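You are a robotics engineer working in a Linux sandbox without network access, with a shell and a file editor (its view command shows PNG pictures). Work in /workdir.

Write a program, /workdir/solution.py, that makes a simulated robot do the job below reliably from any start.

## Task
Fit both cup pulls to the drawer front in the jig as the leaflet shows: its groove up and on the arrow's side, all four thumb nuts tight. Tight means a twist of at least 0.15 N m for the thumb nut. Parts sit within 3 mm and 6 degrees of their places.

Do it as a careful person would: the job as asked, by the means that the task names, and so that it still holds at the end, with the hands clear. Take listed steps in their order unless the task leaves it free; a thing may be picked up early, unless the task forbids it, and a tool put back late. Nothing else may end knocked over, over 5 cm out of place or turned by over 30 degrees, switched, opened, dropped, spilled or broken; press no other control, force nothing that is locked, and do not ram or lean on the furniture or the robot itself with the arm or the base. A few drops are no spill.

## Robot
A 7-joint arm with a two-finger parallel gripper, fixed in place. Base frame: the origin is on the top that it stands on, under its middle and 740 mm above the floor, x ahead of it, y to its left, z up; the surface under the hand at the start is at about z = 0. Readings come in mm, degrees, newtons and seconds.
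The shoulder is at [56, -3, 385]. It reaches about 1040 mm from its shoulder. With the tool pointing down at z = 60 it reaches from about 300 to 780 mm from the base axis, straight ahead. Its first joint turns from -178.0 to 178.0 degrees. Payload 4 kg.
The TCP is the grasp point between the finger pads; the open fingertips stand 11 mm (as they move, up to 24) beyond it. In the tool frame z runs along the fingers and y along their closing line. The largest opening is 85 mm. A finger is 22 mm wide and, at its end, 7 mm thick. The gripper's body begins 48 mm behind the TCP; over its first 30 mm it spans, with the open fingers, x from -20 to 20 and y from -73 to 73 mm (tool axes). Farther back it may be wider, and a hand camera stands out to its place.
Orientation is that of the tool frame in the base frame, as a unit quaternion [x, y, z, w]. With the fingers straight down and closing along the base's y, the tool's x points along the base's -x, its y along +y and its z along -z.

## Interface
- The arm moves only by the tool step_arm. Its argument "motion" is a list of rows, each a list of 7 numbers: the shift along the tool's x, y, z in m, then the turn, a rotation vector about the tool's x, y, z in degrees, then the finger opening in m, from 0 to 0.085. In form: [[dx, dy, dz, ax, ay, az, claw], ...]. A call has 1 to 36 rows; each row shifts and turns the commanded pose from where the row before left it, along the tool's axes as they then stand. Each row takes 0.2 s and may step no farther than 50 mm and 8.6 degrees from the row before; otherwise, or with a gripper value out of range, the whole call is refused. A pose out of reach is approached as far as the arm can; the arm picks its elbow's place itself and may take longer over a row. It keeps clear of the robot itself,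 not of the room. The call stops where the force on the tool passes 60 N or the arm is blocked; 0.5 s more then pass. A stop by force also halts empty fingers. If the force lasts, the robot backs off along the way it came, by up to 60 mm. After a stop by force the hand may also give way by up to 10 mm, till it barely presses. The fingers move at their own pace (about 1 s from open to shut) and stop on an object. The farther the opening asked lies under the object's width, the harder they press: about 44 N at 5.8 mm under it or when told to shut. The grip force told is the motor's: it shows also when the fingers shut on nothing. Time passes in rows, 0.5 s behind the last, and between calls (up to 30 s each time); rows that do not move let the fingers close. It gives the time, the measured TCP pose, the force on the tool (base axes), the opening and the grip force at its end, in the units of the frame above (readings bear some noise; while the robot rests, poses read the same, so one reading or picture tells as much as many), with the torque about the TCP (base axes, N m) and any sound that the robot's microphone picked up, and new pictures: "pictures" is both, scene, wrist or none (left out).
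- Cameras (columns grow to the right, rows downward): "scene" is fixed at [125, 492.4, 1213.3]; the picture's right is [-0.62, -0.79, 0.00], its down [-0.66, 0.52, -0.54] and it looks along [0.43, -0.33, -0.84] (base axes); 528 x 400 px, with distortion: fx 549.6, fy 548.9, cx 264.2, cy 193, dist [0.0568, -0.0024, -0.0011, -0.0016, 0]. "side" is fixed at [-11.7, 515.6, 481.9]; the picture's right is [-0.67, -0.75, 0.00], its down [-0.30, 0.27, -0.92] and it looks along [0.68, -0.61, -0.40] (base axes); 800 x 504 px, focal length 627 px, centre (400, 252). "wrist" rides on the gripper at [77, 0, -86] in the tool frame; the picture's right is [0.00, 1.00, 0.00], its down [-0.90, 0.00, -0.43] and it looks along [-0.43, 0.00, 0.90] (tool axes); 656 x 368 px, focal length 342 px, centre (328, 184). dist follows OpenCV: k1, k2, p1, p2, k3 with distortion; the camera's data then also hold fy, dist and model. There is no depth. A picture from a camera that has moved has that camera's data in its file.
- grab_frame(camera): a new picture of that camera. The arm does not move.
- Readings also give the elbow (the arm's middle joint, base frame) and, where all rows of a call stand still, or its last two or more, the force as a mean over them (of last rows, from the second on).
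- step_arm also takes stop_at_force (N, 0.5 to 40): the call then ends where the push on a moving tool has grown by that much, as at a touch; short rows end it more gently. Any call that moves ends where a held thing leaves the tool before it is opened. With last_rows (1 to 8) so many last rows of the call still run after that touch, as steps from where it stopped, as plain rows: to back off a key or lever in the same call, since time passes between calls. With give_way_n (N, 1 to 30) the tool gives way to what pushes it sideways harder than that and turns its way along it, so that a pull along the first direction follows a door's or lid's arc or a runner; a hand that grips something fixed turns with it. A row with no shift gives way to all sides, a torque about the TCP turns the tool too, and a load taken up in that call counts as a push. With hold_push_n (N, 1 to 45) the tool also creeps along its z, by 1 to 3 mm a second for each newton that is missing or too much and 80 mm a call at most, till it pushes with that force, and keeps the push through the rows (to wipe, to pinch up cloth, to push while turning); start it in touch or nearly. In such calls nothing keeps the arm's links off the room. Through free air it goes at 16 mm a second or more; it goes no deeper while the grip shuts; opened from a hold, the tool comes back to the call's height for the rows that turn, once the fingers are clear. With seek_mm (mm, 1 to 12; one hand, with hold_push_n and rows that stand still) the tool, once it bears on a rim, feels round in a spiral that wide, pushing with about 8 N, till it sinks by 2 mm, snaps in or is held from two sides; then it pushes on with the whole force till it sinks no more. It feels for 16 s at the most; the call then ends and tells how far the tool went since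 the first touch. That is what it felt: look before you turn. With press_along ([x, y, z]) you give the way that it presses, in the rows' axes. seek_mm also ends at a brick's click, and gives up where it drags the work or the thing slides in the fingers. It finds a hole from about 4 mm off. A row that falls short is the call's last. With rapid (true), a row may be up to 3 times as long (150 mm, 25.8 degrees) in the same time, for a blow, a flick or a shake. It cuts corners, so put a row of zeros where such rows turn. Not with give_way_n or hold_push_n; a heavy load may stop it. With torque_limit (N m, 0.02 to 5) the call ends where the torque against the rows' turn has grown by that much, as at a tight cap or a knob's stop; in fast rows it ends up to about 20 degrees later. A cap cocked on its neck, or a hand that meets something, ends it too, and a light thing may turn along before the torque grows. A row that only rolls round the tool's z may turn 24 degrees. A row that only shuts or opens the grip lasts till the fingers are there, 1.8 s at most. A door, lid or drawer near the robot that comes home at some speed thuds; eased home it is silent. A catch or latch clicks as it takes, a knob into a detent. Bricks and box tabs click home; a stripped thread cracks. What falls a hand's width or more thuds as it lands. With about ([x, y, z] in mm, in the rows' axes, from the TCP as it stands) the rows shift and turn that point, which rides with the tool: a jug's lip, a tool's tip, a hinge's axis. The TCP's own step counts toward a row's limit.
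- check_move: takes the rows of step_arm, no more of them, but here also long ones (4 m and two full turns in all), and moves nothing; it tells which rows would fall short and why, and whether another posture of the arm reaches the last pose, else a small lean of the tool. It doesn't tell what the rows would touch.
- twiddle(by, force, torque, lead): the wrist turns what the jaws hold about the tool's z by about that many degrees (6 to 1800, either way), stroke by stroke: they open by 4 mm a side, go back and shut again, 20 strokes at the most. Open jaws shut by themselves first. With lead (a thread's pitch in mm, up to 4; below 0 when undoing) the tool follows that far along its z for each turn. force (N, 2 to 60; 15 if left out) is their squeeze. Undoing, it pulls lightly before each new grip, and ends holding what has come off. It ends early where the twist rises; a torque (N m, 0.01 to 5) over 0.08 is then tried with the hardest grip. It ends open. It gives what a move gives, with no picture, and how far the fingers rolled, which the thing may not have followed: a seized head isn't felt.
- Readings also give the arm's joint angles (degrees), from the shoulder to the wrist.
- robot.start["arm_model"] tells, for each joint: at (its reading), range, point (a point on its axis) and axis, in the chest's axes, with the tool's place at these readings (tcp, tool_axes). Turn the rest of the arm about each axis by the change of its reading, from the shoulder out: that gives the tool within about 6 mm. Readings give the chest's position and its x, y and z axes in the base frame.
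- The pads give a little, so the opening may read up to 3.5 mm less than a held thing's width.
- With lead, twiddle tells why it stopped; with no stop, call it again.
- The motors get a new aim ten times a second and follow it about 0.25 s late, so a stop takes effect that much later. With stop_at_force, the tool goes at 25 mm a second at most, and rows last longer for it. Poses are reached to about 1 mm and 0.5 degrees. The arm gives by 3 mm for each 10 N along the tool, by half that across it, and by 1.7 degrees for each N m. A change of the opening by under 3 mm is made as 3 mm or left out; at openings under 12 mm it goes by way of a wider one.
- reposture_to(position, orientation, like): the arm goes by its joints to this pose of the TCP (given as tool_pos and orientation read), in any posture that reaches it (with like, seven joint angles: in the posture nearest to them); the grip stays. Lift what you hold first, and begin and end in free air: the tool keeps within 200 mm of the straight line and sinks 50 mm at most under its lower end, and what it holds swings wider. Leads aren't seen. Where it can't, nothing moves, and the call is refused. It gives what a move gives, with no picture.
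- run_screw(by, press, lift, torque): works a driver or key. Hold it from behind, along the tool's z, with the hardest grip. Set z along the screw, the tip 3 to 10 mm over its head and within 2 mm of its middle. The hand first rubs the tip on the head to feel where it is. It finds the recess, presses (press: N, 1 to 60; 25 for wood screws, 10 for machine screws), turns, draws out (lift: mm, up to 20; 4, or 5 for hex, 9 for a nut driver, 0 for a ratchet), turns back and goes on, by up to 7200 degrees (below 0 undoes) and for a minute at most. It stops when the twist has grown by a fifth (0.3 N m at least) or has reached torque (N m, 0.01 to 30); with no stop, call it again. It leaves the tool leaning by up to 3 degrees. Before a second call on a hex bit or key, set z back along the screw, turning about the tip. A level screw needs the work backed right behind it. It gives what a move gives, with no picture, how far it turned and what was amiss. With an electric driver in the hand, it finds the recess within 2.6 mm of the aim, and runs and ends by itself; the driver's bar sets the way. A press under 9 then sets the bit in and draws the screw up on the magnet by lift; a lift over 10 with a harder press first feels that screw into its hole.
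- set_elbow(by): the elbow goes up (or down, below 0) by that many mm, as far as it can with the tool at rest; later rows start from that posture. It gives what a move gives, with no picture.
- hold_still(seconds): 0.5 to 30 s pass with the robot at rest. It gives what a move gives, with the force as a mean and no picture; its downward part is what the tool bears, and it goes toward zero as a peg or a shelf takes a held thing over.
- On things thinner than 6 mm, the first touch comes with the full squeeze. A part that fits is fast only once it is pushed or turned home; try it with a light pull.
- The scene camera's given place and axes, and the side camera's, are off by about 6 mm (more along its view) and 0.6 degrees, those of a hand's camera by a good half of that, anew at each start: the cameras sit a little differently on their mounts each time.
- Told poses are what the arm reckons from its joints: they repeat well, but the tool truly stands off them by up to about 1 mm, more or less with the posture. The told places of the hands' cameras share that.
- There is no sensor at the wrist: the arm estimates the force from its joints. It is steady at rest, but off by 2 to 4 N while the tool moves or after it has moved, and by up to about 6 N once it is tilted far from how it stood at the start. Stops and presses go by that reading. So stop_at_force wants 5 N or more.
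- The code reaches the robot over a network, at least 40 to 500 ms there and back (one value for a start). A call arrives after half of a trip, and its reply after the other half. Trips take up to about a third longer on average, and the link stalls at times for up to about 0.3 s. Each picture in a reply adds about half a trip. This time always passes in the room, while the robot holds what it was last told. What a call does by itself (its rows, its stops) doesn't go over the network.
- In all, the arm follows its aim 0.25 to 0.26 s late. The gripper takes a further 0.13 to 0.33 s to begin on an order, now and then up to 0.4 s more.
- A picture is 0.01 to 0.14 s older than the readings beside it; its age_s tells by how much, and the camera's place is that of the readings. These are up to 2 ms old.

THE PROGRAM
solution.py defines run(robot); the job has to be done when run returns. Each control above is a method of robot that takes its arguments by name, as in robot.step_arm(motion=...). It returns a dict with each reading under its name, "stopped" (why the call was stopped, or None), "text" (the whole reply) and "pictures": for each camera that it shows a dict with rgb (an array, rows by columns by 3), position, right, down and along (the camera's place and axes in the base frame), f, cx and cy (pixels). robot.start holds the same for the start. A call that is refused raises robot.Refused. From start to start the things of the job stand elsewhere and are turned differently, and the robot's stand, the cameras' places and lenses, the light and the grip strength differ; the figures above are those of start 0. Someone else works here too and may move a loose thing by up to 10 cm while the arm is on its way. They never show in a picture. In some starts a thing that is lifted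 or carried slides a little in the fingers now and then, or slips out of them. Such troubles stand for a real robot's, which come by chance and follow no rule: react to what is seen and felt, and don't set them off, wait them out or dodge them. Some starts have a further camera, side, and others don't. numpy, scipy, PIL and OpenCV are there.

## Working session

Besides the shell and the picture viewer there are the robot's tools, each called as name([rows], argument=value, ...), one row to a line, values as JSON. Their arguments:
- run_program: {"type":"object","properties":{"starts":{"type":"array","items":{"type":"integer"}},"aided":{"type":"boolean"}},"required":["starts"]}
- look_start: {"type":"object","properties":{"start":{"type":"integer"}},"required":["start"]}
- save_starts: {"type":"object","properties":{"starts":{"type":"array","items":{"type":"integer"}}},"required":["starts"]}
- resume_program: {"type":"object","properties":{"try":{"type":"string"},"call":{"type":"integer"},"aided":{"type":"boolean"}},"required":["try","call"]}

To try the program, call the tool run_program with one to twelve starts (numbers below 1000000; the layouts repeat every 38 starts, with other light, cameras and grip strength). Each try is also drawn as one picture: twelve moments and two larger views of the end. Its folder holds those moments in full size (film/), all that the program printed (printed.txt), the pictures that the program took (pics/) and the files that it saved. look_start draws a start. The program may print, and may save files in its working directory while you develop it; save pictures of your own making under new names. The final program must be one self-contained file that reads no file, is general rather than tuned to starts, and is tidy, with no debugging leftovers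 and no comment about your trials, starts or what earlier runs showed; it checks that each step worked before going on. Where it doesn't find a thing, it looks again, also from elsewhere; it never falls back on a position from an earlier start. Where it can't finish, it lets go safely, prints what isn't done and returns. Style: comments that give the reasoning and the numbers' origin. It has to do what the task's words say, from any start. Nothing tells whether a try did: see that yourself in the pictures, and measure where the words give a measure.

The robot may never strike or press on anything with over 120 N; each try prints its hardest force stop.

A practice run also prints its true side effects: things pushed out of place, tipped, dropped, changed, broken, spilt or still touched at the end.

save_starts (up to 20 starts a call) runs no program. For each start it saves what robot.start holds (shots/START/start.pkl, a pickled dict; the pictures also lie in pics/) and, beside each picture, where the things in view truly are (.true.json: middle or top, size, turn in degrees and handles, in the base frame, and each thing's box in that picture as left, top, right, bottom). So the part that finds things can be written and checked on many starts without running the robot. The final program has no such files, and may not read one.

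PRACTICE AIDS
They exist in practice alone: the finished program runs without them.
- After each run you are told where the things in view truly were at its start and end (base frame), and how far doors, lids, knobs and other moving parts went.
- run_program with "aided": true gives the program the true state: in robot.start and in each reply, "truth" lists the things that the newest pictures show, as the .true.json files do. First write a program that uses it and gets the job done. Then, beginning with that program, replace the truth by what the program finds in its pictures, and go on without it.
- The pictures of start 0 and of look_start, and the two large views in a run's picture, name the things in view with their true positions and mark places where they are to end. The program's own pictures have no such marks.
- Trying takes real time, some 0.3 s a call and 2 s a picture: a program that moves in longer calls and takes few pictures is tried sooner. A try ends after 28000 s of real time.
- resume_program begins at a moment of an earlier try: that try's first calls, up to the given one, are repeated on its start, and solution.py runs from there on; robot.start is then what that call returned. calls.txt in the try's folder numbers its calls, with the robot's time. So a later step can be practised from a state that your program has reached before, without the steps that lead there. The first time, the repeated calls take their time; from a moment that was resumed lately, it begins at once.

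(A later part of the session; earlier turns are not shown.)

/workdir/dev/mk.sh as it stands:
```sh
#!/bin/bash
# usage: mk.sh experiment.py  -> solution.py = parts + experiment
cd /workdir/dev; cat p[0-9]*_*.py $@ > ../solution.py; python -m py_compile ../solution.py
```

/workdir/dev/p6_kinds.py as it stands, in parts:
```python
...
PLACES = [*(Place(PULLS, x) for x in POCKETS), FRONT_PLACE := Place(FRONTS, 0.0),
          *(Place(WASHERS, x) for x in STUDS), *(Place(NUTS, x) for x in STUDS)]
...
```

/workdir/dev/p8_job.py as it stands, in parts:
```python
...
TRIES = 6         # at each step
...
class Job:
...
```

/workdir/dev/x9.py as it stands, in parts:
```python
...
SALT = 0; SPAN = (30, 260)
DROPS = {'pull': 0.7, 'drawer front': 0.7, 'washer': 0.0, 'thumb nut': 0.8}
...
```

View /workdir/runs/041_start97/film.png

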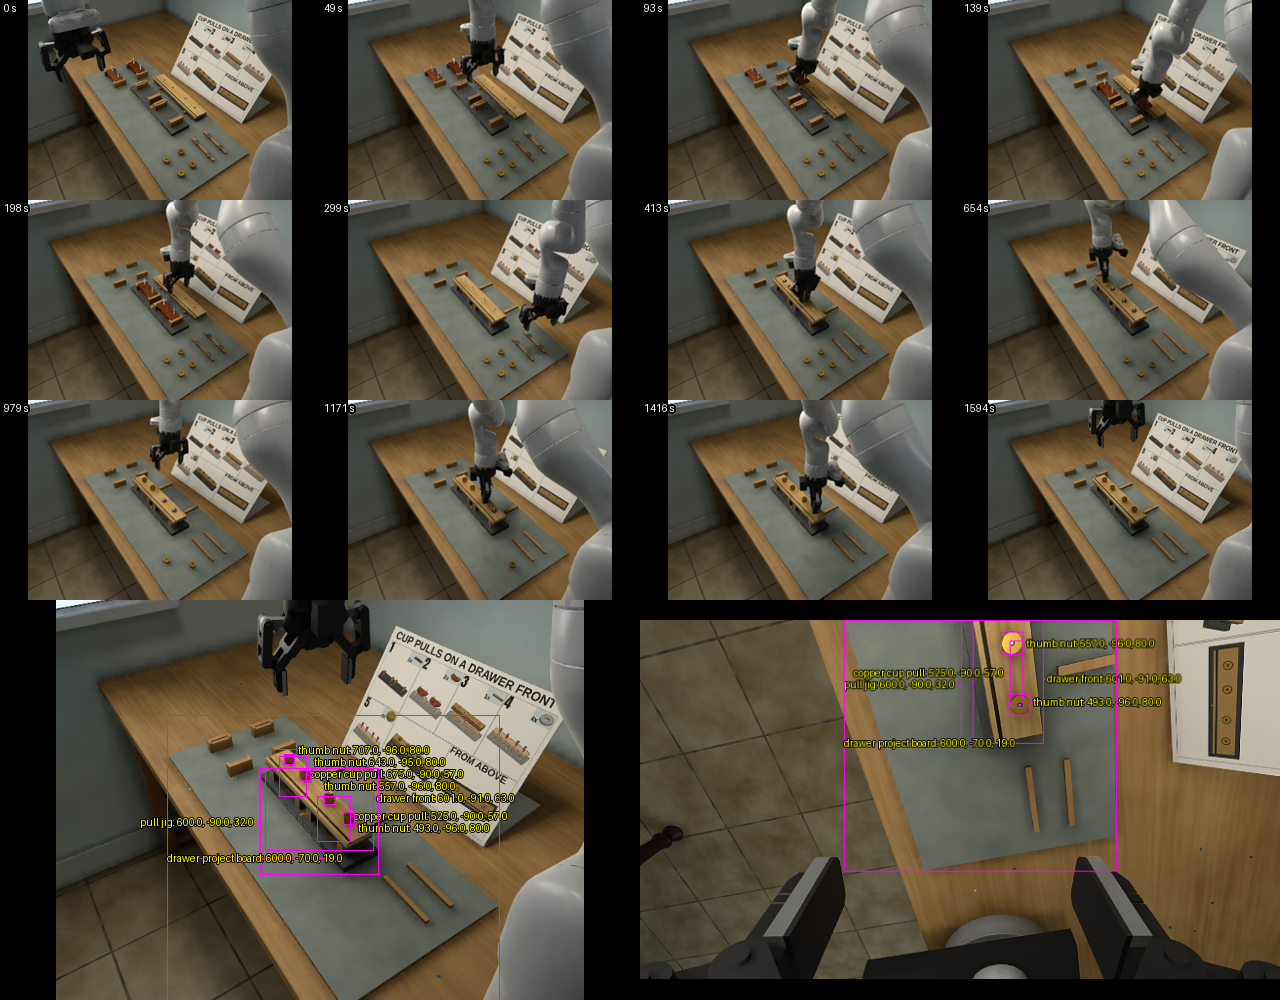

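run_program(starts=[100,101,102,103,104,105,106,107,108,109,110,111])

```text
start 100: the program ran to its end; ended at 1610 s after 305 calls; force stops 0; side effects: none; picture: runs/042_start100/film.png
truly, at the start (base frame, mm): drawer front middle [650.0, -193.0, 27.0], turned -180.0 degrees; copper cup pull middle [915.0, -140.0, 41.0], turned -180.0 degrees; copper cup pull middle [915.0, -25.0, 41.0], turned -180.0 degrees; thick washer middle [415.0, -160.0, 19.0], turned -180.0 degrees; thick washer middle [355.0, -160.0, 19.0], turned -180.0 degrees; thick washer middle [415.0, -105.0, 19.0], turned -180.0 degrees; thick washer middle [355.0, -105.0, 19.0], turned -180.0 degrees; thumb nut middle [411.0, -20.0, 16.0], turned 5.0 degrees; thumb nut middle [355.0, -35.0, 16.0], turned 180.0 degrees; thumb nut middle [415.0, 25.0, 16.0], turned 180.0 degrees; thumb nut middle [337.0, 9.0, 16.0], turned -75.0 degrees; drawer leaflet middle [627.0, -383.0, 133.0], turned 175.0 degrees
truly, at the end (base frame, mm): drawer front middle [650.0, -90.0, 63.0], turned -180.0 degrees; copper cup pull middle [724.0, -90.0, 57.0], turned -180.0 degrees; copper cup pull middle [575.0, -90.0, 57.0], turned 179.0 degrees; thick washer middle [693.0, -96.0, 72.0], turned -171.0 degrees; thick washer middle [543.0, -96.0, 72.0], turned 165.0 degrees; thick washer middle [756.0, -95.0, 72.0], turned 176.0 degrees; thick washer middle [607.0, -97.0, 72.0], turned 166.0 degrees; thumb nut middle [692.0, -96.0, 80.0], turned -31.0 degrees; thumb nut middle [607.0, -96.0, 80.0], turned 147.0 degrees; thumb nut middle [756.0, -96.0, 80.0], turned 147.0 degrees; thumb nut middle [543.0, -96.0, 80.0], turned -119.0 degrees; pull jig middle [649.0, -90.0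, 32.0], turned 180.0 degrees; drawer project board middle [650.0, -70.0, 19.0], turned 180.0 degrees
Done.

start 101: the program ran to its end; ended at 1633 s after 302 calls; force stops 0; side effects: none; picture: runs/042_start101/film.png
truly, at the start (base frame, mm): drawer front middle [650.0, -93.0, 27.0], turned -180.0 degrees; copper cup pull middle [915.0, -40.0, 41.0], turned -180.0 degrees; copper cup pull middle [915.0, 75.0, 41.0], turned -180.0 degrees; thick washer middle [415.0, -60.0, 19.0], turned -180.0 degrees; thick washer middle [355.0, -60.0, 19.0], turned -180.0 degrees; thick washer middle [415.0, -5.0, 19.0], turned -180.0 degrees; thick washer middle [355.0, -5.0, 19.0], turned -180.0 degrees; thumb nut middle [415.0, 65.0, 16.0], turned 180.0 degrees; thumb nut middle [355.0, 65.0, 16.0], turned 180.0 degrees; thumb nut middle [415.0, 125.0, 16.0], turned 180.0 degrees; thumb nut middle [368.0, 127.0, 16.0], turned -83.0 degrees; drawer leaflet middle [616.0, -284.0, 133.0], turned -175.0 degrees; pull jig middle [650.0, 10.0, 32.0], turned -180.0 degrees; drawer project board middle [650.0, 30.0, 19.0], turned -180.0 degrees
truly, at the end (base frame, mm): drawer front middle [650.0, 9.0, 63.0], turned 180.0 degrees; copper cup pull middle [724.0, 10.0, 57.0], turned 180.0 degrees; copper cup pull middle [575.0, 10.0, 57.0], turned 179.0 degrees; thick washer middle [693.0, 3.0, 72.0], turned -157.0 degrees; thick washer middle [542.0, 4.0, 72.0], turned 180.0 degrees; thick washer middle [756.0, 3.0, 72.0], turned -171.0 degrees; thick washer middle [606.0, 3.0, 72.0], turned -179.0 degrees; thumb nut middle [542.0, 4.0, 80.0], turned 144.0 degrees; thumb nut middle [692.0, 4.0, 80.0], turned 140.0 degrees; thumb nut middle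 [756.0, 4.0, 80.0], turned 130.0 degrees; thumb nut middle [606.0, 4.0, 80.0], turned -124.0 degrees; pull jig middle [650.0, 10.0, 32.0], turned 180.0 degrees; drawer project board middle [650.0, 30.0, 19.0], turned 180.0 degrees
Done.

start 102: the program ran to its end; ended at 1541 s after 318 calls; force stops 0; side effects: none; picture: runs/042_start102/film.png
truly, at the start (base frame, mm): drawer front middle [650.0, -143.0, 27.0], turned -180.0 degrees; copper cup pull middle [915.0, -90.0, 41.0], turned -180.0 degrees; copper cup pull middle [915.0, 25.0, 41.0], turned -180.0 degrees; thick washer middle [415.0, -110.0, 19.0], turned -180.0 degrees; thick washer middle [355.0, -110.0, 19.0], turned -180.0 degrees; thick washer middle [415.0, -55.0, 19.0], turned -180.0 degrees; thick washer middle [355.0, -55.0, 19.0], turned -180.0 degrees; thumb nut middle [415.0, 15.0, 16.0], turned 180.0 degrees; thumb nut middle [355.0, 15.0, 16.0], turned 180.0 degrees; thumb nut middle [415.0, 75.0, 16.0], turned 180.0 degrees; thumb nut middle [355.0, 75.0, 16.0], turned 180.0 degrees; pull jig middle [650.0, -40.0, 32.0], turned -180.0 degrees; drawer project board middle [650.0, -20.0, 19.0], turned -180.0 degrees
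truly, at the end (base frame, mm): drawer front middle [651.0, -41.0, 63.0], turned 180.0 degrees; copper cup pull middle [725.0, -40.0, 57.0], turned 179.0 degrees; copper cup pull middle [575.0, -39.0, 57.0], turned 179.0 degrees; thick washer middle [693.0, -46.0, 72.0], turned -155.0 degrees; thick washer middle [543.0, -46.0, 72.0], turned 179.0 degrees; thick washer middle [757.0, -47.0, 72.0], turned 179.0 degrees; thick washer middle [607.0, -46.0, 72.0], turned -176.0 degrees; thumb nut middle [543.0, -45.0, 80.0], turned 154.0 degrees; thumb nut middle [607.0, -46.0, 80.0], turned 144.0 degrees; thumb nut middle [757.0, -46.0, 80.0], turned 148.0 degrees; thumb nut middle [693.0, -46.0, 80.0], turned 96.0 degrees; pull jig middle [650.0, -40.0, 32.0], turned 180.0 degrees; drawer project board middle [650.0, -20.0, 19.0], turned 180.0 degrees
Done.

start 103: the program ran to its end; ended at 1572 s after 315 calls; force stops 0; side effects: none; picture: runs/042_start103/film.png
truly, at the start (base frame, mm): drawer front middle [600.0, -193.0, 27.0], turned -180.0 degrees; copper cup pull middle [865.0, -140.0, 41.0], turned -180.0 degrees; copper cup pull middle [865.0, -25.0, 41.0], turned -180.0 degrees; thick washer middle [365.0, -160.0, 19.0], turned -180.0 degrees; thick washer middle [305.0, -160.0, 19.0], turned -180.0 degrees; thick washer middle [365.0, -105.0, 19.0], turned -180.0 degrees; thick washer middle [305.0, -105.0, 19.0], turned -180.0 degrees; thumb nut middle [365.0, -35.0, 16.0], turned 180.0 degrees; thumb nut middle [305.0, -35.0, 16.0], turned 180.0 degrees; thumb nut middle [365.0, 25.0, 16.0], turned 180.0 degrees; thumb nut middle [305.0, 25.0, 16.0], turned 180.0 degrees; pull jig middle [600.0, -90.0, 32.0],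 turned -180.0 degrees; drawer project board middle [600.0, -70.0, 19.0], turned -180.0 degrees
truly, at the end (base frame, mm): drawer front middle [600.0, -91.0, 63.0], turned -180.0 degrees; copper cup pull middle [674.0, -90.0, 57.0], turned 180.0 degrees; copper cup pull middle [524.0, -91.0, 57.0], turned 180.0 degrees; thick washer middle [642.0, -96.0, 72.0], turned -180.0 degrees; thick washer middle [493.0, -97.0, 72.0], turned 179.0 degrees; thick washer middle [706.0, -96.0, 72.0], turned -180.0 degrees; thick washer middle [557.0, -97.0, 72.0], turned 180.0 degrees; thumb nut middle [706.0, -97.0, 80.0], turned 149.0 degrees; thumb nut middle [556.0, -97.0, 80.0], turned 150.0 degrees; thumb nut middle [642.0, -96.0, 80.0], turned 147.0 degrees; thumb nut middle [492.0, -96.0, 80.0], turned 143.0 degrees; pull jig middle [600.0, -90.0, 32.0], turned 180.0 degrees; drawer project board middle [600.0, -70.0, 19.0], turned 180.0 degrees
Done.

start 104: the program ran to its end; ended at 1527 s after 312 calls; force stops 0; side effects: none; picture: runs/042_start104/film.png
truly, at the start (base frame, mm): drawer front middle [600.0, -143.0, 27.0], turned -180.0 degrees; copper cup pull middle [865.0, -90.0, 41.0], turned -180.0 degrees; copper cup pull middle [865.0, 25.0, 41.0], turned -180.0 degrees; thick washer middle [365.0, -110.0, 19.0], turned -180.0 degrees; thick washer middle [305.0, -110.0, 19.0], turned -180.0 degrees; thick washer middle [365.0, -55.0, 19.0], turned -180.0 degrees; thick washer middle [305.0, -55.0, 19.0], turned -180.0 degrees; thumb nut middle [373.0, 9.0, 16.0], turned -94.0 degrees; thumb nut middle [305.0, 15.0, 16.0], turned 180.0 degrees; thumb nut middle [380.0, 80.0, 16.0], turned -92.0 degrees; thumb nut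 middle [305.0, 75.0, 16.0], turned 180.0 degrees; drawer leaflet middle [487.0, -332.0, 133.0], turned 174.0 degrees; pull jig middle [600.0, -40.0, 32.0], turned -180.0 degrees; drawer project board middle [600.0, -20.0, 19.0], turned -180.0 degrees
truly, at the end (base frame, mm): drawer front middle [600.0, -41.0, 63.0], turned 180.0 degrees; copper cup pull middle [674.0, -40.0, 57.0], turned 180.0 degrees; copper cup pull middle [524.0, -40.0, 57.0], turned 179.0 degrees; thick washer middle [643.0, -46.0, 72.0], turned 178.0 degrees; thick washer middle [493.0, -46.0, 72.0], turned -179.0 degrees; thick washer middle [707.0, -47.0, 72.0], turned 177.0 degrees; thick washer middle [557.0, -47.0, 72.0], turned 176.0 degrees; thumb nut middle [642.0, -46.0, 80.0], turned -116.0 degrees; thumb nut middle [556.0, -46.0, 80.0], turned 152.0 degrees; thumb nut middle [706.0, -46.0, 80.0], turned -131.0 degrees; thumb nut middle [492.0, -46.0, 80.0], turned 154.0 degrees; pull jig middle [600.0, -40.0, 32.0], turned 180.0 degrees; drawer project board middle [600.0, -20.0, 19.0], turned 180.0 degrees
Setback: the thumb nut isn't seen where it was.
Done.

start 105: the program ran to its end; ended at 1467 s after 291 calls; force stops 0; side effects: none; picture: runs/042_start105/film.png
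truly, at the start (base frame, mm): drawer front middle [600.0, -143.0, 27.0], turned -180.0 degrees; copper cup pull middle [865.0, -90.0, 41.0], turned -180.0 degrees; copper cup pull middle [865.0, 25.0, 41.0], turned -180.0 degrees; thick washer middle [365.0, -110.0, 19.0], turned -180.0 degrees; thick washer middle [305.0, -110.0, 19.0], turned -180.0 degrees; thick washer middle [365.0, -55.0, 19.0], turned -180.0 degrees; thick washer middle [305.0, -55.0, 19.0], turned -180.0 degrees; thumb nut middle [365.0, 15.0, 16.0], turned 180.0 degrees; thumb nut middle [305.0, 15.0, 16.0], turned 180.0 degrees; thumb nut middle [365.0, 75.0, 16.0], turned 180.0 degrees; thumb nut middle [313.0, 59.0, 16.0], turned 148.0 degrees; drawer leaflet middle [631.0, -346.0, 133.0], turned 179.0 degrees; pull jig middle [600.0, -40.0, 32.0], turned -180.0 degrees; drawer project board middle [600.0, -20.0, 19.0], turned -180.0 degrees
truly, at the end (base frame, mm): drawer front middle [601.0, -40.0, 63.0], turned 179.0 degrees; copper cup pull middle [675.0, -40.0, 57.0], turned 180.0 degrees; copper cup pull middle [525.0, -39.0, 57.0], turned 180.0 degrees; thick washer middle [643.0, -46.0, 72.0], turned 172.0 degrees; thick washer middle [493.0, -45.0, 72.0], turned 163.0 degrees; thick washer middle [707.0, -47.0, 72.0], turned 172.0 degrees; thick washer middle [557.0, -45.0, 72.0], turned 160.0 degrees; thumb nut middle [707.0, -46.0, 80.0], turned 144.0 degrees; thumb nut middle [556.0, -45.0, 80.0], turned 152.0 degrees; thumb nut middle [643.0, -46.0, 80.0], turned 130.0 degrees; thumb nut middle [492.0, -45.0, 80.0], turned 98.0 degrees; pull jig middle [600.0, -40.0, 32.0], turned 180.0 degrees; drawer project board middle [600.0, -20.0, 19.0], turned 180.0 degrees
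Done.

start 106: the program ran to its end; ended at 1554 s after 304 calls; force stops 0; side effects: none; picture: runs/042_start106/film.png
truly, at the start (base frame, mm): drawer front middle [650.0, -143.0, 27.0], turned -180.0 degrees; copper cup pull middle [915.0, -90.0, 41.0], turned -180.0 degrees; copper cup pull middle [915.0, 25.0, 41.0], turned -180.0 degrees; thick washer middle [415.0, -110.0, 19.0], turned -180.0 degrees; thick washer middle [355.0, -110.0, 19.0], turned -180.0 degrees; thick washer middle [415.0, -55.0, 19.0], turned -180.0 degrees; thick washer middle [355.0, -55.0, 19.0], turned -180.0 degrees; thumb nut middle [415.0, 15.0, 16.0], turned 180.0 degrees; thumb nut middle [355.0, 15.0, 16.0], turned 180.0 degrees; thumb nut middle [406.0, 57.0, 16.0], turned -160.0 degrees; thumb nut middle [355.0, 75.0, 16.0], turned 180.0 degrees; pull jig middle [650.0, -40.0, 32.0], turned -180.0 degrees; drawer project board middle [650.0, -20.0, 19.0], turned -180.0 degrees
truly, at the end (base frame, mm): drawer front middle [650.0, -40.0, 63.0], turned -179.0 degrees; copper cup pull middle [725.0, -40.0, 57.0], turned -180.0 degrees; copper cup pull middle [575.0, -40.0, 57.0], turned 180.0 degrees; thick washer middle [692.0, -46.0, 72.0], turned -168.0 degrees; thick washer middle [544.0, -46.0, 72.0], turned -154.0 degrees; thick washer middle [756.0, -45.0, 72.0], turned -180.0 degrees; thick washer middle [607.0, -46.0, 72.0], turned 180.0 degrees; thumb nut middle [757.0, -46.0, 80.0], turned -164.0 degrees; thumb nut middle [543.0, -46.0, 80.0], turned 150.0 degrees; thumb nut middle [693.0, -46.0, 80.0], turned 164.0 degrees; thumb nut middle [607.0, -46.0, 80.0], turned 134.0 degrees; pull jig middle [650.0, -40.0, 32.0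], turned 180.0 degrees; drawer project board middle [650.0, -20.0, 19.0], turned 180.0 degrees
Done.

start 107: the program ran to its end; ended at 1537 s after 304 calls; force stops 0; side effects: none; picture: runs/042_start107/film.png
truly, at the start (base frame, mm): drawer front middle [650.0, -143.0, 27.0], turned 180.0 degrees; copper cup pull middle [915.0, -90.0, 41.0], turned 180.0 degrees; copper cup pull middle [900.0, 2.0, 32.0], turned 103.0 degrees; thick washer middle [415.0, -110.0, 19.0], turned 180.0 degrees; thick washer middle [355.0, -110.0, 19.0], turned 180.0 degrees; thick washer middle [415.0, -55.0, 19.0], turned 180.0 degrees; thick washer middle [355.0, -55.0, 19.0], turned 180.0 degrees; thumb nut middle [415.0, 15.0, 16.0], turned 180.0 degrees; thumb nut middle [355.0, 15.0, 16.0], turned 180.0 degrees; thumb nut middle [415.0, 75.0, 16.0], turned 180.0 degrees; thumb nut middle [351.0, 63.0, 16.0], turned 103.0 degrees; drawer leaflet middle [660.0, -336.0, 133.0], turned -178.0 degrees; pull jig middle [650.0, -40.0, 32.0], turned -180.0 degrees; drawer project board middle [650.0, -20.0, 19.0], turned -180.0 degrees
truly, at the end (base frame, mm): drawer front middle [650.0, -41.0, 63.0], turned 180.0 degrees; copper cup pull middle [725.0, -40.0, 57.0], turned 180.0 degrees; copper cup pull middle [575.0, -40.0, 57.0], turned 180.0 degrees; thick washer middle [693.0, -47.0, 72.0], turned -180.0 degrees; thick washer middle [543.0, -47.0, 72.0], turned 178.0 degrees; thick washer middle [758.0, -47.0, 72.0], turned 178.0 degrees; thick washer middle [607.0, -47.0, 72.0], turned -179.0 degrees; thumb nut middle [757.0, -46.0, 80.0], turned 150.0 degrees; thumb nut middle [693.0, -46.0, 80.0], turned 150.0 degrees; thumb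 nut middle [607.0, -47.0, 80.0], turned 136.0 degrees; thumb nut middle [543.0, -46.0, 80.0], turned 72.0 degrees; pull jig middle [650.0, -40.0, 32.0], turned 180.0 degrees; drawer project board middle [650.0, -20.0, 19.0], turned 180.0 degrees
Setback: a move fell short (stopped in row 9: the held thing left the tool; the commanded pose is now the measured one).
Done.

start 108: the program ran to its end; ended at 1490 s after 295 calls; force stops 0; side effects: none; picture: runs/042_start108/film.png
truly, at the start (base frame, mm): drawer front middle [600.0, -143.0, 27.0], turned -180.0 degrees; copper cup pull middle [865.0, -90.0, 41.0], turned -180.0 degrees; copper cup pull middle [865.0, 25.0, 41.0], turned -180.0 degrees; thick washer middle [365.0, -110.0, 19.0], turned -180.0 degrees; thick washer middle [305.0, -110.0, 19.0], turned -180.0 degrees; thick washer middle [365.0, -55.0, 19.0], turned -180.0 degrees; thick washer middle [305.0, -55.0, 19.0], turned -180.0 degrees; thumb nut middle [365.0, 15.0, 16.0], turned 180.0 degrees; thumb nut middle [305.0, 15.0, 16.0], turned 180.0 degrees; thumb nut middle [353.0, 65.0, 16.0], turned 101.0 degrees; thumb nut middle [305.0, 75.0, 16.0], turned 180.0 degrees; drawer leaflet middle [589.0, -365.0, 133.0], turned -180.0 degrees; pull jig middle [600.0, -40.0, 32.0], turned -180.0 degrees; drawer project board middle [600.0, -20.0, 19.0], turned -180.0 degrees
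truly, at the end (base frame, mm): drawer front middle [601.0, -41.0, 63.0], turned -180.0 degrees; copper cup pull middle [675.0, -40.0, 57.0], turned 180.0 degrees; copper cup pull middle [525.0, -40.0, 57.0], turned 180.0 degrees; thick washer middle [643.0, -47.0, 72.0], turned 179.0 degrees; thick washer middle [493.0, -47.0, 72.0], turned 179.0 degrees; thick washer middle [707.0, -47.0, 72.0], turned 180.0 degrees; thick washer middle [558.0, -47.0, 72.0], turned 179.0 degrees; thumb nut middle [707.0, -46.0, 80.0], turned 150.0 degrees; thumb nut middle [557.0, -47.0, 80.0], turned 149.0 degrees; thumb nut middle [643.0, -46.0, 80.0], turned 54.0 degrees; thumb nut middle [493.0, -46.0, 80.0], turned 133.0 degrees; pull jig middle [600.0, -40.0, 32.0], turned 180.0 degrees; drawer project board middle [600.0, -20.0, 19.0], turned 180.0 degrees
Done.

start 109: the program ran to its end; ended at 1560 s after 329 calls; force stops 0; side effects: none; picture: runs/042_start109/film.png
truly, at the start (base frame, mm): drawer front middle [600.0, -143.0, 27.0], turned -180.0 degrees; copper cup pull middle [865.0, -90.0, 41.0], turned -180.0 degrees; copper cup pull middle [865.0, 25.0, 41.0], turned -180.0 degrees; thick washer middle [365.0, -110.0, 19.0], turned -180.0 degrees; thick washer middle [305.0, -110.0, 19.0], turned -180.0 degrees; thick washer middle [365.0, -55.0, 19.0], turned -180.0 degrees; thick washer middle [305.0, -55.0, 19.0], turned -180.0 degrees; thumb nut middle [365.0, 15.0, 16.0], turned 180.0 degrees; thumb nut middle [305.0, 15.0, 16.0], turned 180.0 degrees; thumb nut middle [365.0, 75.0, 16.0], turned 180.0 degrees; thumb nut middle [321.0, 93.0, 16.0], turned -119.0 degrees; pull jig middle [600.0, -40.0, 32.0], turned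 -180.0 degrees; drawer project board middle [600.0, -20.0, 19.0], turned -180.0 degrees; drawer leaflet middle [517.0, -365.0, 133.0], turned -165.0 degrees
truly, at the end (base frame, mm): drawer front middle [601.0, -40.0, 63.0], turned -180.0 degrees; copper cup pull middle [675.0, -40.0, 57.0], turned 180.0 degrees; copper cup pull middle [525.0, -40.0, 57.0], turned -180.0 degrees; thick washer middle [644.0, -45.0, 72.0], turned -174.0 degrees; thick washer middle [493.0, -47.0, 72.0], turned -177.0 degrees; thick washer middle [708.0, -45.0, 72.0], turned 164.0 degrees; thick washer middle [557.0, -47.0, 72.0], turned -179.0 degrees; thumb nut middle [707.0, -46.0, 80.0], turned 146.0 degrees; thumb nut middle [493.0, -46.0, 80.0], turned 136.0 degrees; thumb nut middle [643.0, -46.0, 80.0], turned 141.0 degrees; thumb nut middle [557.0, -46.0, 80.0], turned -164.0 degrees; pull jig middle [600.0, -40.0, 32.0], turned -180.0 degrees; drawer project board middle [600.0, -20.0, 19.0], turned 180.0 degrees
Setback: a move fell short (stopped in row 7: the held thing left the tool; the commanded pose is now the measured one).
Done.

start 110: the program ran to its end; ended at 1670 s after 364 calls; force stops 0; side effects: none; picture: runs/042_start110/film.png
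truly, at the start (base frame, mm): drawer front middle [600.0, -143.0, 27.0], turned -180.0 degrees; copper cup pull middle [865.0, -90.0, 41.0], turned -180.0 degrees; copper cup pull middle [865.0, 25.0, 41.0], turned -180.0 degrees; thick washer middle [365.0, -110.0, 19.0], turned -180.0 degrees; thick washer middle [305.0, -110.0, 19.0], turned -180.0 degrees; thick washer middle [365.0, -55.0, 19.0], turned -180.0 degrees; thick washer middle [305.0, -55.0, 19.0], turned -180.0 degrees; thumb nut middle [365.0, 15.0, 16.0], turned 180.0 degrees; thumb nut middle [305.0, 15.0, 16.0], turned 180.0 degrees; thumb nut middle [365.0, 75.0, 16.0], turned 180.0 degrees; thumb nut middle [290.0, 90.0, 16.0], turned 59.0 degrees; drawer leaflet middle [603.0, -330.0, 133.0], turned 170.0 degrees; pull jig middle [600.0, -40.0, 32.0], turned -180.0 degrees; drawer project board middle [600.0, -20.0, 19.0], turned -180.0 degrees
truly, at the end (base frame, mm): drawer front middle [600.0, -40.0, 63.0], turned 180.0 degrees; copper cup pull middle [675.0, -40.0, 57.0], turned 179.0 degrees; copper cup pull middle [525.0, -39.0, 57.0], turned 180.0 degrees; thick washer middle [643.0, -47.0, 72.0], turned -179.0 degrees; thick washer middle [493.0, -45.0, 72.0], turned 157.0 degrees; thick washer middle [708.0, -47.0, 72.0], turned -168.0 degrees; thick washer middle [557.0, -46.0, 72.0], turned -167.0 degrees; thumb nut middle [707.0, -47.0, 80.0], turned 148.0 degrees; thumb nut middle [557.0, -46.0, 80.0], turned 159.0 degrees; thumb nut middle [643.0, -46.0, 80.0], turned 163.0 degrees; thumb nut middle [493.0, -45.0, 80.0], turned 24.0 degrees; pull jig middle [600.0, -40.0, 32.0], turned 180.0 degrees; drawer project board middle [600.0, -20.0, 19.0], turned 180.0 degrees
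Setback: a move fell short (stopped in row 6: the held thing left the tool; the commanded pose is now the measured one).
Done.

start 111: the program ran to its end; ended at 1535 s after 298 calls; force stops 0; side effects: none; picture: runs/042_start111/film.png
truly, at the start (base frame, mm): drawer front middle [600.0, -93.0, 27.0], turned -180.0 degrees; copper cup pull middle [865.0, -40.0, 41.0], turned -180.0 degrees; copper cup pull middle [865.0, 75.0, 41.0], turned -180.0 degrees; thick washer middle [365.0, -60.0, 19.0], turned -180.0 degrees; thick washer middle [305.0, -60.0, 19.0], turned -180.0 degrees; thick washer middle [365.0, -5.0, 19.0], turned -180.0 degrees; thick washer middle [305.0, -5.0, 19.0], turned -180.0 degrees; thumb nut middle [376.0, 83.0, 16.0], turned -32.0 degrees; thumb nut middle [305.0, 65.0, 16.0], turned 180.0 degrees; thumb nut middle [359.0, 144.0, 16.0], turned -112.0 degrees; thumb nut middle [305.0, 125.0, 16.0], turned 180.0 degrees; pull jig middle [600.0, 10.0, 32.0], turned -180.0 degrees; drawer project board middle [600.0, 30.0, 19.0], turned -180.0 degrees
truly, at the end (base frame, mm): drawer front middle [601.0, 10.0, 63.0], turned -180.0 degrees; copper cup pull middle [675.0, 10.0, 57.0], turned 180.0 degrees; copper cup pull middle [525.0, 10.0, 57.0], turned 180.0 degrees; thick washer middle [643.0, 5.0, 72.0], turned -180.0 degrees; thick washer middle [493.0, 3.0, 72.0], turned -140.0 degrees; thick washer middle [707.0, 4.0, 72.0], turned -180.0 degrees; thick washer middle [557.0, 3.0, 72.0], turned -179.0 degrees; thumb nut middle [706.0, 4.0, 80.0], turned -76.0 degrees; thumb nut middle [557.0, 4.0, 80.0], turned 135.0 degrees; thumb nut middle [642.0, 4.0, 80.0], turned -175.0 degrees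; thumb nut middle [493.0, 4.0, 80.0], turned 117.0 degrees; pull jig middle [600.0, 10.0, 32.0], turned 180.0 degrees; drawer project board middle [600.0, 30.0, 19.0], turned 180.0 degrees
Done.
```

```bash
cd /workdir; grep -v twiddle runs/042_start110/trace.txt | grep -n -A28 SETBACK | head -60; for s in 100 101 102 103 104 105 106 107 108 109 110 111; do echo $s $(grep -c "torque asked" runs/042_start$s/trace.txt) $(grep -c "rub" runs/042_start$s/trace.txt) $(grep -c "sits False" runs/042_start$s/trace.txt) $(grep -c "None hint" runs/042_start$s/trace.txt) $(grep -c "park" runs/042_start$s/trace.txt); done; grep -h -B3 -A3 "sits False" runs/04[12]_*/trace.txt | head -90
```

```text
44:#127 SETBACK a move fell short (stopped in row 6: the held thing left the tool
45-#131 jig (600.1 -40.2 0.4|-0.1 -0.0 -0.0)
46-#135 measure washer None hint (400.4 -116.4 38.4|0.0 0.0 0.0)
47-#137 measure washer (340.8 -114.4 20.7|-0.0 -1.0 0.7) 
48-#141  took lean 10 roll -37 w 16.8 cost 25
49-#143  seat (0.3 -0.4 -0.0|0.1 0.0 0.0)
50-#148  in (0.2 -0.1 4.8|-89.7 0.0 -0.1)
51-#153 measure washer (492.8 -46.5 73.8|-89.8 -0.8 -1.3) 
52-#153  sits True (-0.3 -0.5 -0.1|-89.7 -0.8 -1.3)
53-#155 measure nut (365.0 14.8 22.3|0.1 0.5 0.1) 
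54-#159  took lean 0 roll 2 w 21.9 cost 0
55-#162  seat (-0.2 -0.2 0.0|0.1 0.0 0.0)
56-#167  in (-0.6 -0.1 4.7|90.1 0.1 0.2)
57-#172 measure nut (706.5 -47.0 92.0|-0.1 -0.9 0.6) 
58-#172  sits True (-0.6 -0.8 5.0|-0.0 -0.9 0.6)
59-#185 measure nut (706.0 -47.0 87.0|-0.0 1.4 -1.8) 
60-#185  sits True (-1.1 -0.7 -0.0|0.1 1.5 -1.8)
61-#189 measure nut None hint (365.1 75.1 22.7|-151.8 -4.0 2.9)
62-#191 measure nut (411.0 24.5 23.1|0.3 0.1 1.3) 
63-#195  took lean 0 roll 4 w 21.9 cost 0
64-#198  seat (-0.6 -1.1 0.0|0.1 0.0 0.0)
65-#203  in (-0.2 -0.4 5.6|90.1 0.3 0.1)
66-#208 measure nut (642.4 -46.9 91.8|89.9 0.9 0.4) 
67-#208  sits True (-0.7 -0.7 4.9|90.0 0.9 0.4)
68-#221 measure nut (642.8 -46.2 87.2|89.9 1.0 2.8) 
69-#221  sits True (-0.3 -0.0 0.2|89.9 1.0 2.8)
70-#223 measure nut (305.2 14.9 22.7|0.1 1.1 -1.6) 
71-#227  took lean 10 roll 3 w 21.9 cost 10
72-#230  seat (-0.5 -0.1 0.0|0.1 0.0 0.0)
100 8 1 0 0 0
101 8 0 0 1 0
102 8 3 0 1 0
103 8 2 0 0 0
104 8 2 0 1 0
105 8 2 0 0 0
106 8 3 0 0 0
107 8 1 0 0 0
108 8 1 0 0 0
109 8 1 1 0 0
110 8 4 0 2 0
111 8 2 0 0 0
#64  rub True
#65  in (-0.7 -0.6 0.8|-0.1 0.4 0.2)
#70 measure pull (525.2 -43.6 57.5|-3.1 -1.9 -0.1) 
#70  sits False (0.5 -2.9 2.5|-2.9 -2.0 -0.1)
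#74  took lean 0 roll -3 w 42.2 cost 0
#76  SLID (-1.0 0.2 2.0|0.4 2.1 -0.3)
#78  seat (0.1 0.1 0.2|0.0 0.0 -0.0)
```

```bash
cd /workdir/dev; cat > x14.py <<'EOF'

DROPS.update({'pull': 0.0, 'drawer front': 0.0, 'washer': 1.0}); SPAN = (20, 420); TRIES = 6; SALT = 1
def _steps(self):
    for place in PLACES[:7]:
        if place not in self.bench.fitted: yield self.fit_part, place
Job.steps_left = _steps
EOF
./mk.sh x9.py x14.py xl.py; cat x11.py
```

```text
DROPS.update({'pull': 0.0, 'drawer front': 1.0}); SPAN = (150, 195); TRIES = 3
def _steps(self):
    for place in PLACES[:3]:
        if place not in self.bench.fitted: yield self.fit_part, place
Job.steps_left = _steps
```

run_program(starts=[1,2,3,4,5,6], aided=true)

```text
start 1: the program ran to its end; ended at 547 s after 181 calls; force stops 0; side effects: none; picture: runs/043_start1/film.png
truly, at the start (base frame, mm): drawer front middle [650.0, -93.0, 27.0], turned -180.0 degrees; copper cup pull middle [915.0, -40.0, 41.0], turned -180.0 degrees; copper cup pull middle [915.0, 75.0, 41.0], turned -180.0 degrees; thick washer middle [415.0, -60.0, 19.0], turned -180.0 degrees; thick washer middle [355.0, -60.0, 19.0], turned -180.0 degrees; thick washer middle [415.0, -5.0, 19.0], turned -180.0 degrees; thick washer middle [355.0, -5.0, 19.0], turned -180.0 degrees; thumb nut middle [415.0, 65.0, 16.0], turned 180.0 degrees; thumb nut middle [355.0, 65.0, 16.0], turned 180.0 degrees; thumb nut middle [398.0, 141.0, 16.0], turned -94.0 degrees; thumb nut middle [355.0, 125.0, 16.0], turned 180.0 degrees; drawer leaflet middle [688.0, -314.0, 133.0], turned 178.0 degrees
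truly, at the end (base frame, mm): drawer front middle [651.0, 10.0, 63.0], turned 180.0 degrees; copper cup pull middle [726.0, 10.0, 57.0], turned 180.0 degrees; copper cup pull middle [575.0, 10.0, 57.0], turned 180.0 degrees; thick washer middle [693.0, 4.0, 72.0], turned 180.0 degrees; thick washer middle [542.0, 4.0, 72.0], turned 157.0 degrees; thick washer middle [757.0, 4.0, 72.0], turned -98.0 degrees; thick washer middle [607.0, 3.0, 72.0], turned -111.0 degrees; thumb nut middle [415.0, 65.0, 16.0], turned -180.0 degrees; thumb nut middle [355.0, 65.0, 16.0], turned -180.0 degrees; thumb nut middle [398.0, 141.0, 16.0], turned -94.0 degrees; thumb nut middle [355.0, 125.0, 16.0], turned -180.0 degrees; pull jig middle [650.0, 10.0, 32.0], turned -180.0 degrees; drawer project board middle [650.0, 30.0, 19.0], turned -180.0 degrees
(DROP sher). (DROP sher). (DROP sher). Done.

start 2: the program ran to its end; ended at 501 s after 181 calls; force stops 0; side effects: none; picture: runs/043_start2/film.png
truly, at the start (base frame, mm): drawer front middle [650.0, -143.0, 27.0], turned -180.0 degrees; copper cup pull middle [915.0, -90.0, 41.0], turned -180.0 degrees; copper cup pull middle [915.0, 25.0, 41.0], turned -180.0 degrees; thick washer middle [415.0, -110.0, 19.0], turned -180.0 degrees; thick washer middle [355.0, -110.0, 19.0], turned -180.0 degrees; thick washer middle [415.0, -55.0, 19.0], turned -180.0 degrees; thick washer middle [355.0, -55.0, 19.0], turned -180.0 degrees; thumb nut middle [415.0, 15.0, 16.0], turned 180.0 degrees; thumb nut middle [355.0, 15.0, 16.0], turned 180.0 degrees; thumb nut middle [417.0, 60.0, 16.0], turned 44.0 degrees; thumb nut middle [355.0, 75.0, 16.0], turned 180.0 degrees; pull jig middle [650.0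, -40.0, 32.0], turned -180.0 degrees; drawer project board middle [650.0, -20.0, 19.0], turned -180.0 degrees
truly, at the end (base frame, mm): drawer front middle [650.0, -40.0, 63.0], turned -180.0 degrees; copper cup pull middle [726.0, -40.0, 57.0], turned -180.0 degrees; copper cup pull middle [575.0, -41.0, 57.0], turned 180.0 degrees; thick washer middle [694.0, -46.0, 72.0], turned -89.0 degrees; thick washer middle [543.0, -46.0, 72.0], turned -169.0 degrees; thick washer middle [757.0, -46.0, 72.0], turned -159.0 degrees; thick washer middle [607.0, -46.0, 72.0], turned -166.0 degrees; thumb nut middle [415.0, 15.0, 16.0], turned -180.0 degrees; thumb nut middle [355.0, 15.0, 16.0], turned -180.0 degrees; thumb nut middle [417.0, 60.0, 16.0], turned 44.0 degrees; thumb nut middle [355.0, 75.0, 16.0], turned -180.0 degrees; pull jig middle [650.0, -40.0, 32.0], turned 180.0 degrees; drawer project board middle [650.0, -20.0, 19.0], turned -180.0 degrees
(DROP sher). (DROP sher). Done.

start 3: the program ran to its end; ended at 797 s after 241 calls; force stops 0; side effects: none; picture: runs/043_start3/film.png
truly, at the start (base frame, mm): drawer front middle [600.0, -43.0, 27.0], turned -180.0 degrees; copper cup pull middle [865.0, 10.0, 41.0], turned -180.0 degrees; copper cup pull middle [865.0, 125.0, 41.0], turned -180.0 degrees; thick washer middle [365.0, -10.0, 19.0], turned -180.0 degrees; thick washer middle [305.0, -10.0, 19.0], turned -180.0 degrees; thick washer middle [365.0, 45.0, 19.0], turned -180.0 degrees; thick washer middle [305.0, 45.0, 19.0], turned -180.0 degrees; thumb nut middle [365.0, 115.0, 16.0], turned 180.0 degrees; thumb nut middle [305.0, 115.0, 16.0], turned 180.0 degrees; thumb nut middle [365.0, 175.0,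 16.0], turned 180.0 degrees; thumb nut middle [305.0, 175.0, 16.0], turned 180.0 degrees
truly, at the end (base frame, mm): drawer front middle [601.0, 60.0, 63.0], turned -180.0 degrees; copper cup pull middle [676.0, 60.0, 57.0], turned -180.0 degrees; copper cup pull middle [526.0, 60.0, 57.0], turned -180.0 degrees; thick washer middle [708.0, 54.0, 72.0], turned -174.0 degrees; thick washer middle [558.0, 54.0, 72.0], turned -113.0 degrees; thick washer middle [430.0, 48.0, 17.0], turned 7.0 degrees; thick washer middle [644.0, 54.0, 72.0], turned 177.0 degrees; thumb nut middle [365.0, 115.0, 16.0], turned -180.0 degrees; thumb nut middle [305.0, 115.0, 16.0], turned -180.0 degrees; thumb nut middle [365.0, 175.0, 16.0], turned -180.0 degrees; thumb nut middle [305.0, 175.0, 16.0], turned -180.0 degrees; drawer leaflet middle [518.0, -259.0, 133.0], turned -162.0 degrees
(DROP sher). (DROP sher). (DROP sher). no loose washer can be found and taken. (stopped in row 10: the arm was blocked (forearm on something outside); the commanded pose is now the measured one). (out of reach). (stopped in row 1: the arm was blocked; the commanded pose is now the measured one). (out of reach). (stopped in row 1: the arm was blocked (forearm on something outside); the commanded pose is now the measured one). Stopped: 6 tries have failed. Not done: 1 x washer to fit, 4 x thumb nut to fit, 4 x thumb nut to tighten.

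start 4: the program ran to its end; ended at 560 s after 189 calls; force stops 0; side effects: none; picture: runs/043_start4/film.png
truly, at the start (base frame, mm): drawer front middle [600.0, -193.0, 27.0], turned -180.0 degrees; copper cup pull middle [865.0, -140.0, 41.0], turned -180.0 degrees; copper cup pull middle [865.0, -25.0, 41.0], turned -180.0 degrees; thick washer middle [365.0, -160.0, 19.0], turned -180.0 degrees; thick washer middle [305.0, -160.0, 19.0], turned -180.0 degrees; thick washer middle [365.0, -105.0, 19.0], turned -180.0 degrees; thick washer middle [305.0, -105.0, 19.0], turned -180.0 degrees; thumb nut middle [365.0, -35.0, 16.0], turned 180.0 degrees; thumb nut middle [305.0, -35.0, 16.0], turned 180.0 degrees; thumb nut middle [365.0, 25.0, 16.0], turned 180.0 degrees; thumb nut middle [305.0, 25.0, 16.0], turned 180.0 degrees; drawer leaflet middle [596.0, -410.0, 133.0], turned 162.0 degrees
truly, at the end (base frame, mm): drawer front middle [601.0, -89.0, 63.0], turned 180.0 degrees; copper cup pull middle [676.0, -90.0, 57.0], turned -180.0 degrees; copper cup pull middle [526.0, -90.0, 57.0], turned -180.0 degrees; thick washer middle [644.0, -96.0, 72.0], turned -127.0 degrees; thick washer middle [494.0, -96.0, 72.0], turned -174.0 degrees; thick washer middle [708.0, -97.0, 72.0], turned -22.0 degrees; thick washer middle [558.0, -96.0, 72.0], turned -48.0 degrees; thumb nut middle [365.0, -35.0, 16.0], turned -180.0 degrees; thumb nut middle [305.0, -35.0, 16.0], turned -180.0 degrees; thumb nut middle [365.0, 25.0, 16.0], turned -180.0 degrees; thumb nut middle [305.0, 25.0, 16.0], turned -180.0 degrees; pull jig middle [600.0, -90.0, 32.0], turned -180.0 degrees; drawer project board middle [600.0, -70.0, 19.0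], turned -180.0 degrees
(DROP sher). (DROP sher). the way to the washer at -43 mm along the jig is barred. Done.

start 5: the program ran to its end; ended at 635 s after 213 calls; force stops 0; side effects: none; picture: runs/043_start5/film.png
truly, at the start (base frame, mm): drawer front middle [650.0, -143.0, 27.0], turned -180.0 degrees; copper cup pull middle [915.0, -90.0, 41.0], turned -180.0 degrees; copper cup pull middle [915.0, 25.0, 41.0], turned -180.0 degrees; thick washer middle [415.0, -110.0, 19.0], turned -180.0 degrees; thick washer middle [355.0, -110.0, 19.0], turned -180.0 degrees; thick washer middle [415.0, -55.0, 19.0], turned -180.0 degrees; thick washer middle [355.0, -55.0, 19.0], turned -180.0 degrees; thumb nut middle [415.0, 15.0, 16.0], turned 180.0 degrees; thumb nut middle [355.0, 15.0, 16.0], turned 180.0 degrees; thumb nut middle [402.0, 65.0, 16.0], turned 88.0 degrees; thumb nut middle [345.0, 59.0, 16.0], turned 58.0 degrees; pull jig middle [650.0, -40.0, 32.0], turned -180.0 degrees; drawer project board middle [650.0, -20.0, 19.0], turned -180.0 degrees
truly, at the end (base frame, mm): drawer front middle [651.0, -39.0, 63.0], turned -180.0 degrees; copper cup pull middle [726.0, -39.0, 57.0], turned 180.0 degrees; copper cup pull middle [576.0, -40.0, 57.0], turned -180.0 degrees; thick washer middle [607.0, -46.0, 72.0], turned -72.0 degrees; thick washer middle [544.0, -46.0, 72.0], turned -171.0 degrees; thick washer middle [757.0, -46.0, 72.0], turned -74.0 degrees; thick washer middle [694.0, -44.0, 84.0], turned 179.0 degrees; thumb nut middle [415.0, 15.0, 16.0], turned -180.0 degrees; thumb nut middle [355.0, 15.0, 16.0], turned -180.0 degrees; thumb nut middle [402.0, 65.0, 16.0], turned 88.0 degrees; thumb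 nut middle [345.0, 59.0, 16.0], turned 58.0 degrees; pull jig middle [650.0, -40.0, 32.0], turned -180.0 degrees; drawer project board middle [650.0, -20.0, 19.0], turned -180.0 degrees
(DROP sher). (DROP sher). (DROP sher). Done.

start 6: the program ran to its end; ended at 534 s after 191 calls; force stops 0; side effects: none; picture: runs/043_start6/film.png
truly, at the start (base frame, mm): drawer front middle [600.0, -43.0, 27.0], turned -180.0 degrees; copper cup pull middle [865.0, 10.0, 41.0], turned -180.0 degrees; copper cup pull middle [865.0, 125.0, 41.0], turned -180.0 degrees; thick washer middle [365.0, -10.0, 19.0], turned -180.0 degrees; thick washer middle [305.0, -10.0, 19.0], turned -180.0 degrees; thick washer middle [365.0, 45.0, 19.0], turned -180.0 degrees; thick washer middle [305.0, 45.0, 19.0], turned -180.0 degrees; thumb nut middle [365.0, 115.0, 16.0], turned 180.0 degrees; thumb nut middle [305.0, 115.0, 16.0], turned 180.0 degrees; thumb nut middle [357.0, 167.0, 16.0], turned -13.0 degrees; thumb nut middle [305.0, 175.0, 16.0], turned 180.0 degrees; pull jig middle [600.0, 60.0, 32.0], turned -180.0 degrees; drawer project board middle [600.0, 80.0, 19.0], turned -180.0 degrees; drawer leaflet middle [662.0, -225.0, 133.0], turned -177.0 degrees
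truly, at the end (base frame, mm): drawer front middle [600.0, 59.0, 63.0], turned -180.0 degrees; copper cup pull middle [675.0, 60.0, 57.0], turned -180.0 degrees; copper cup pull middle [525.0, 59.0, 57.0], turned 180.0 degrees; thick washer middle [643.0, 53.0, 72.0], turned -56.0 degrees; thick washer middle [557.0, 54.0, 72.0], turned -170.0 degrees; thick washer middle [707.0, 54.0, 72.0], turned -148.0 degrees; thick washer middle [493.0, 53.0, 72.0], turned 120.0 degrees; thumb nut middle [365.0, 115.0, 16.0], turned -180.0 degrees; thumb nut middle [305.0, 115.0, 16.0], turned -180.0 degrees; thumb nut middle [357.0, 167.0, 16.0], turned -13.0 degrees; thumb nut middle [305.0, 175.0, 16.0], turned -180.0 degrees; pull jig middle [600.0, 60.0, 32.0], turned -180.0 degrees; drawer project board middle [600.0, 80.0, 19.0], turned -180.0 degrees
(DROP sher). (DROP sher). (DROP sher). the washer isn't seen where it was. Done.
```

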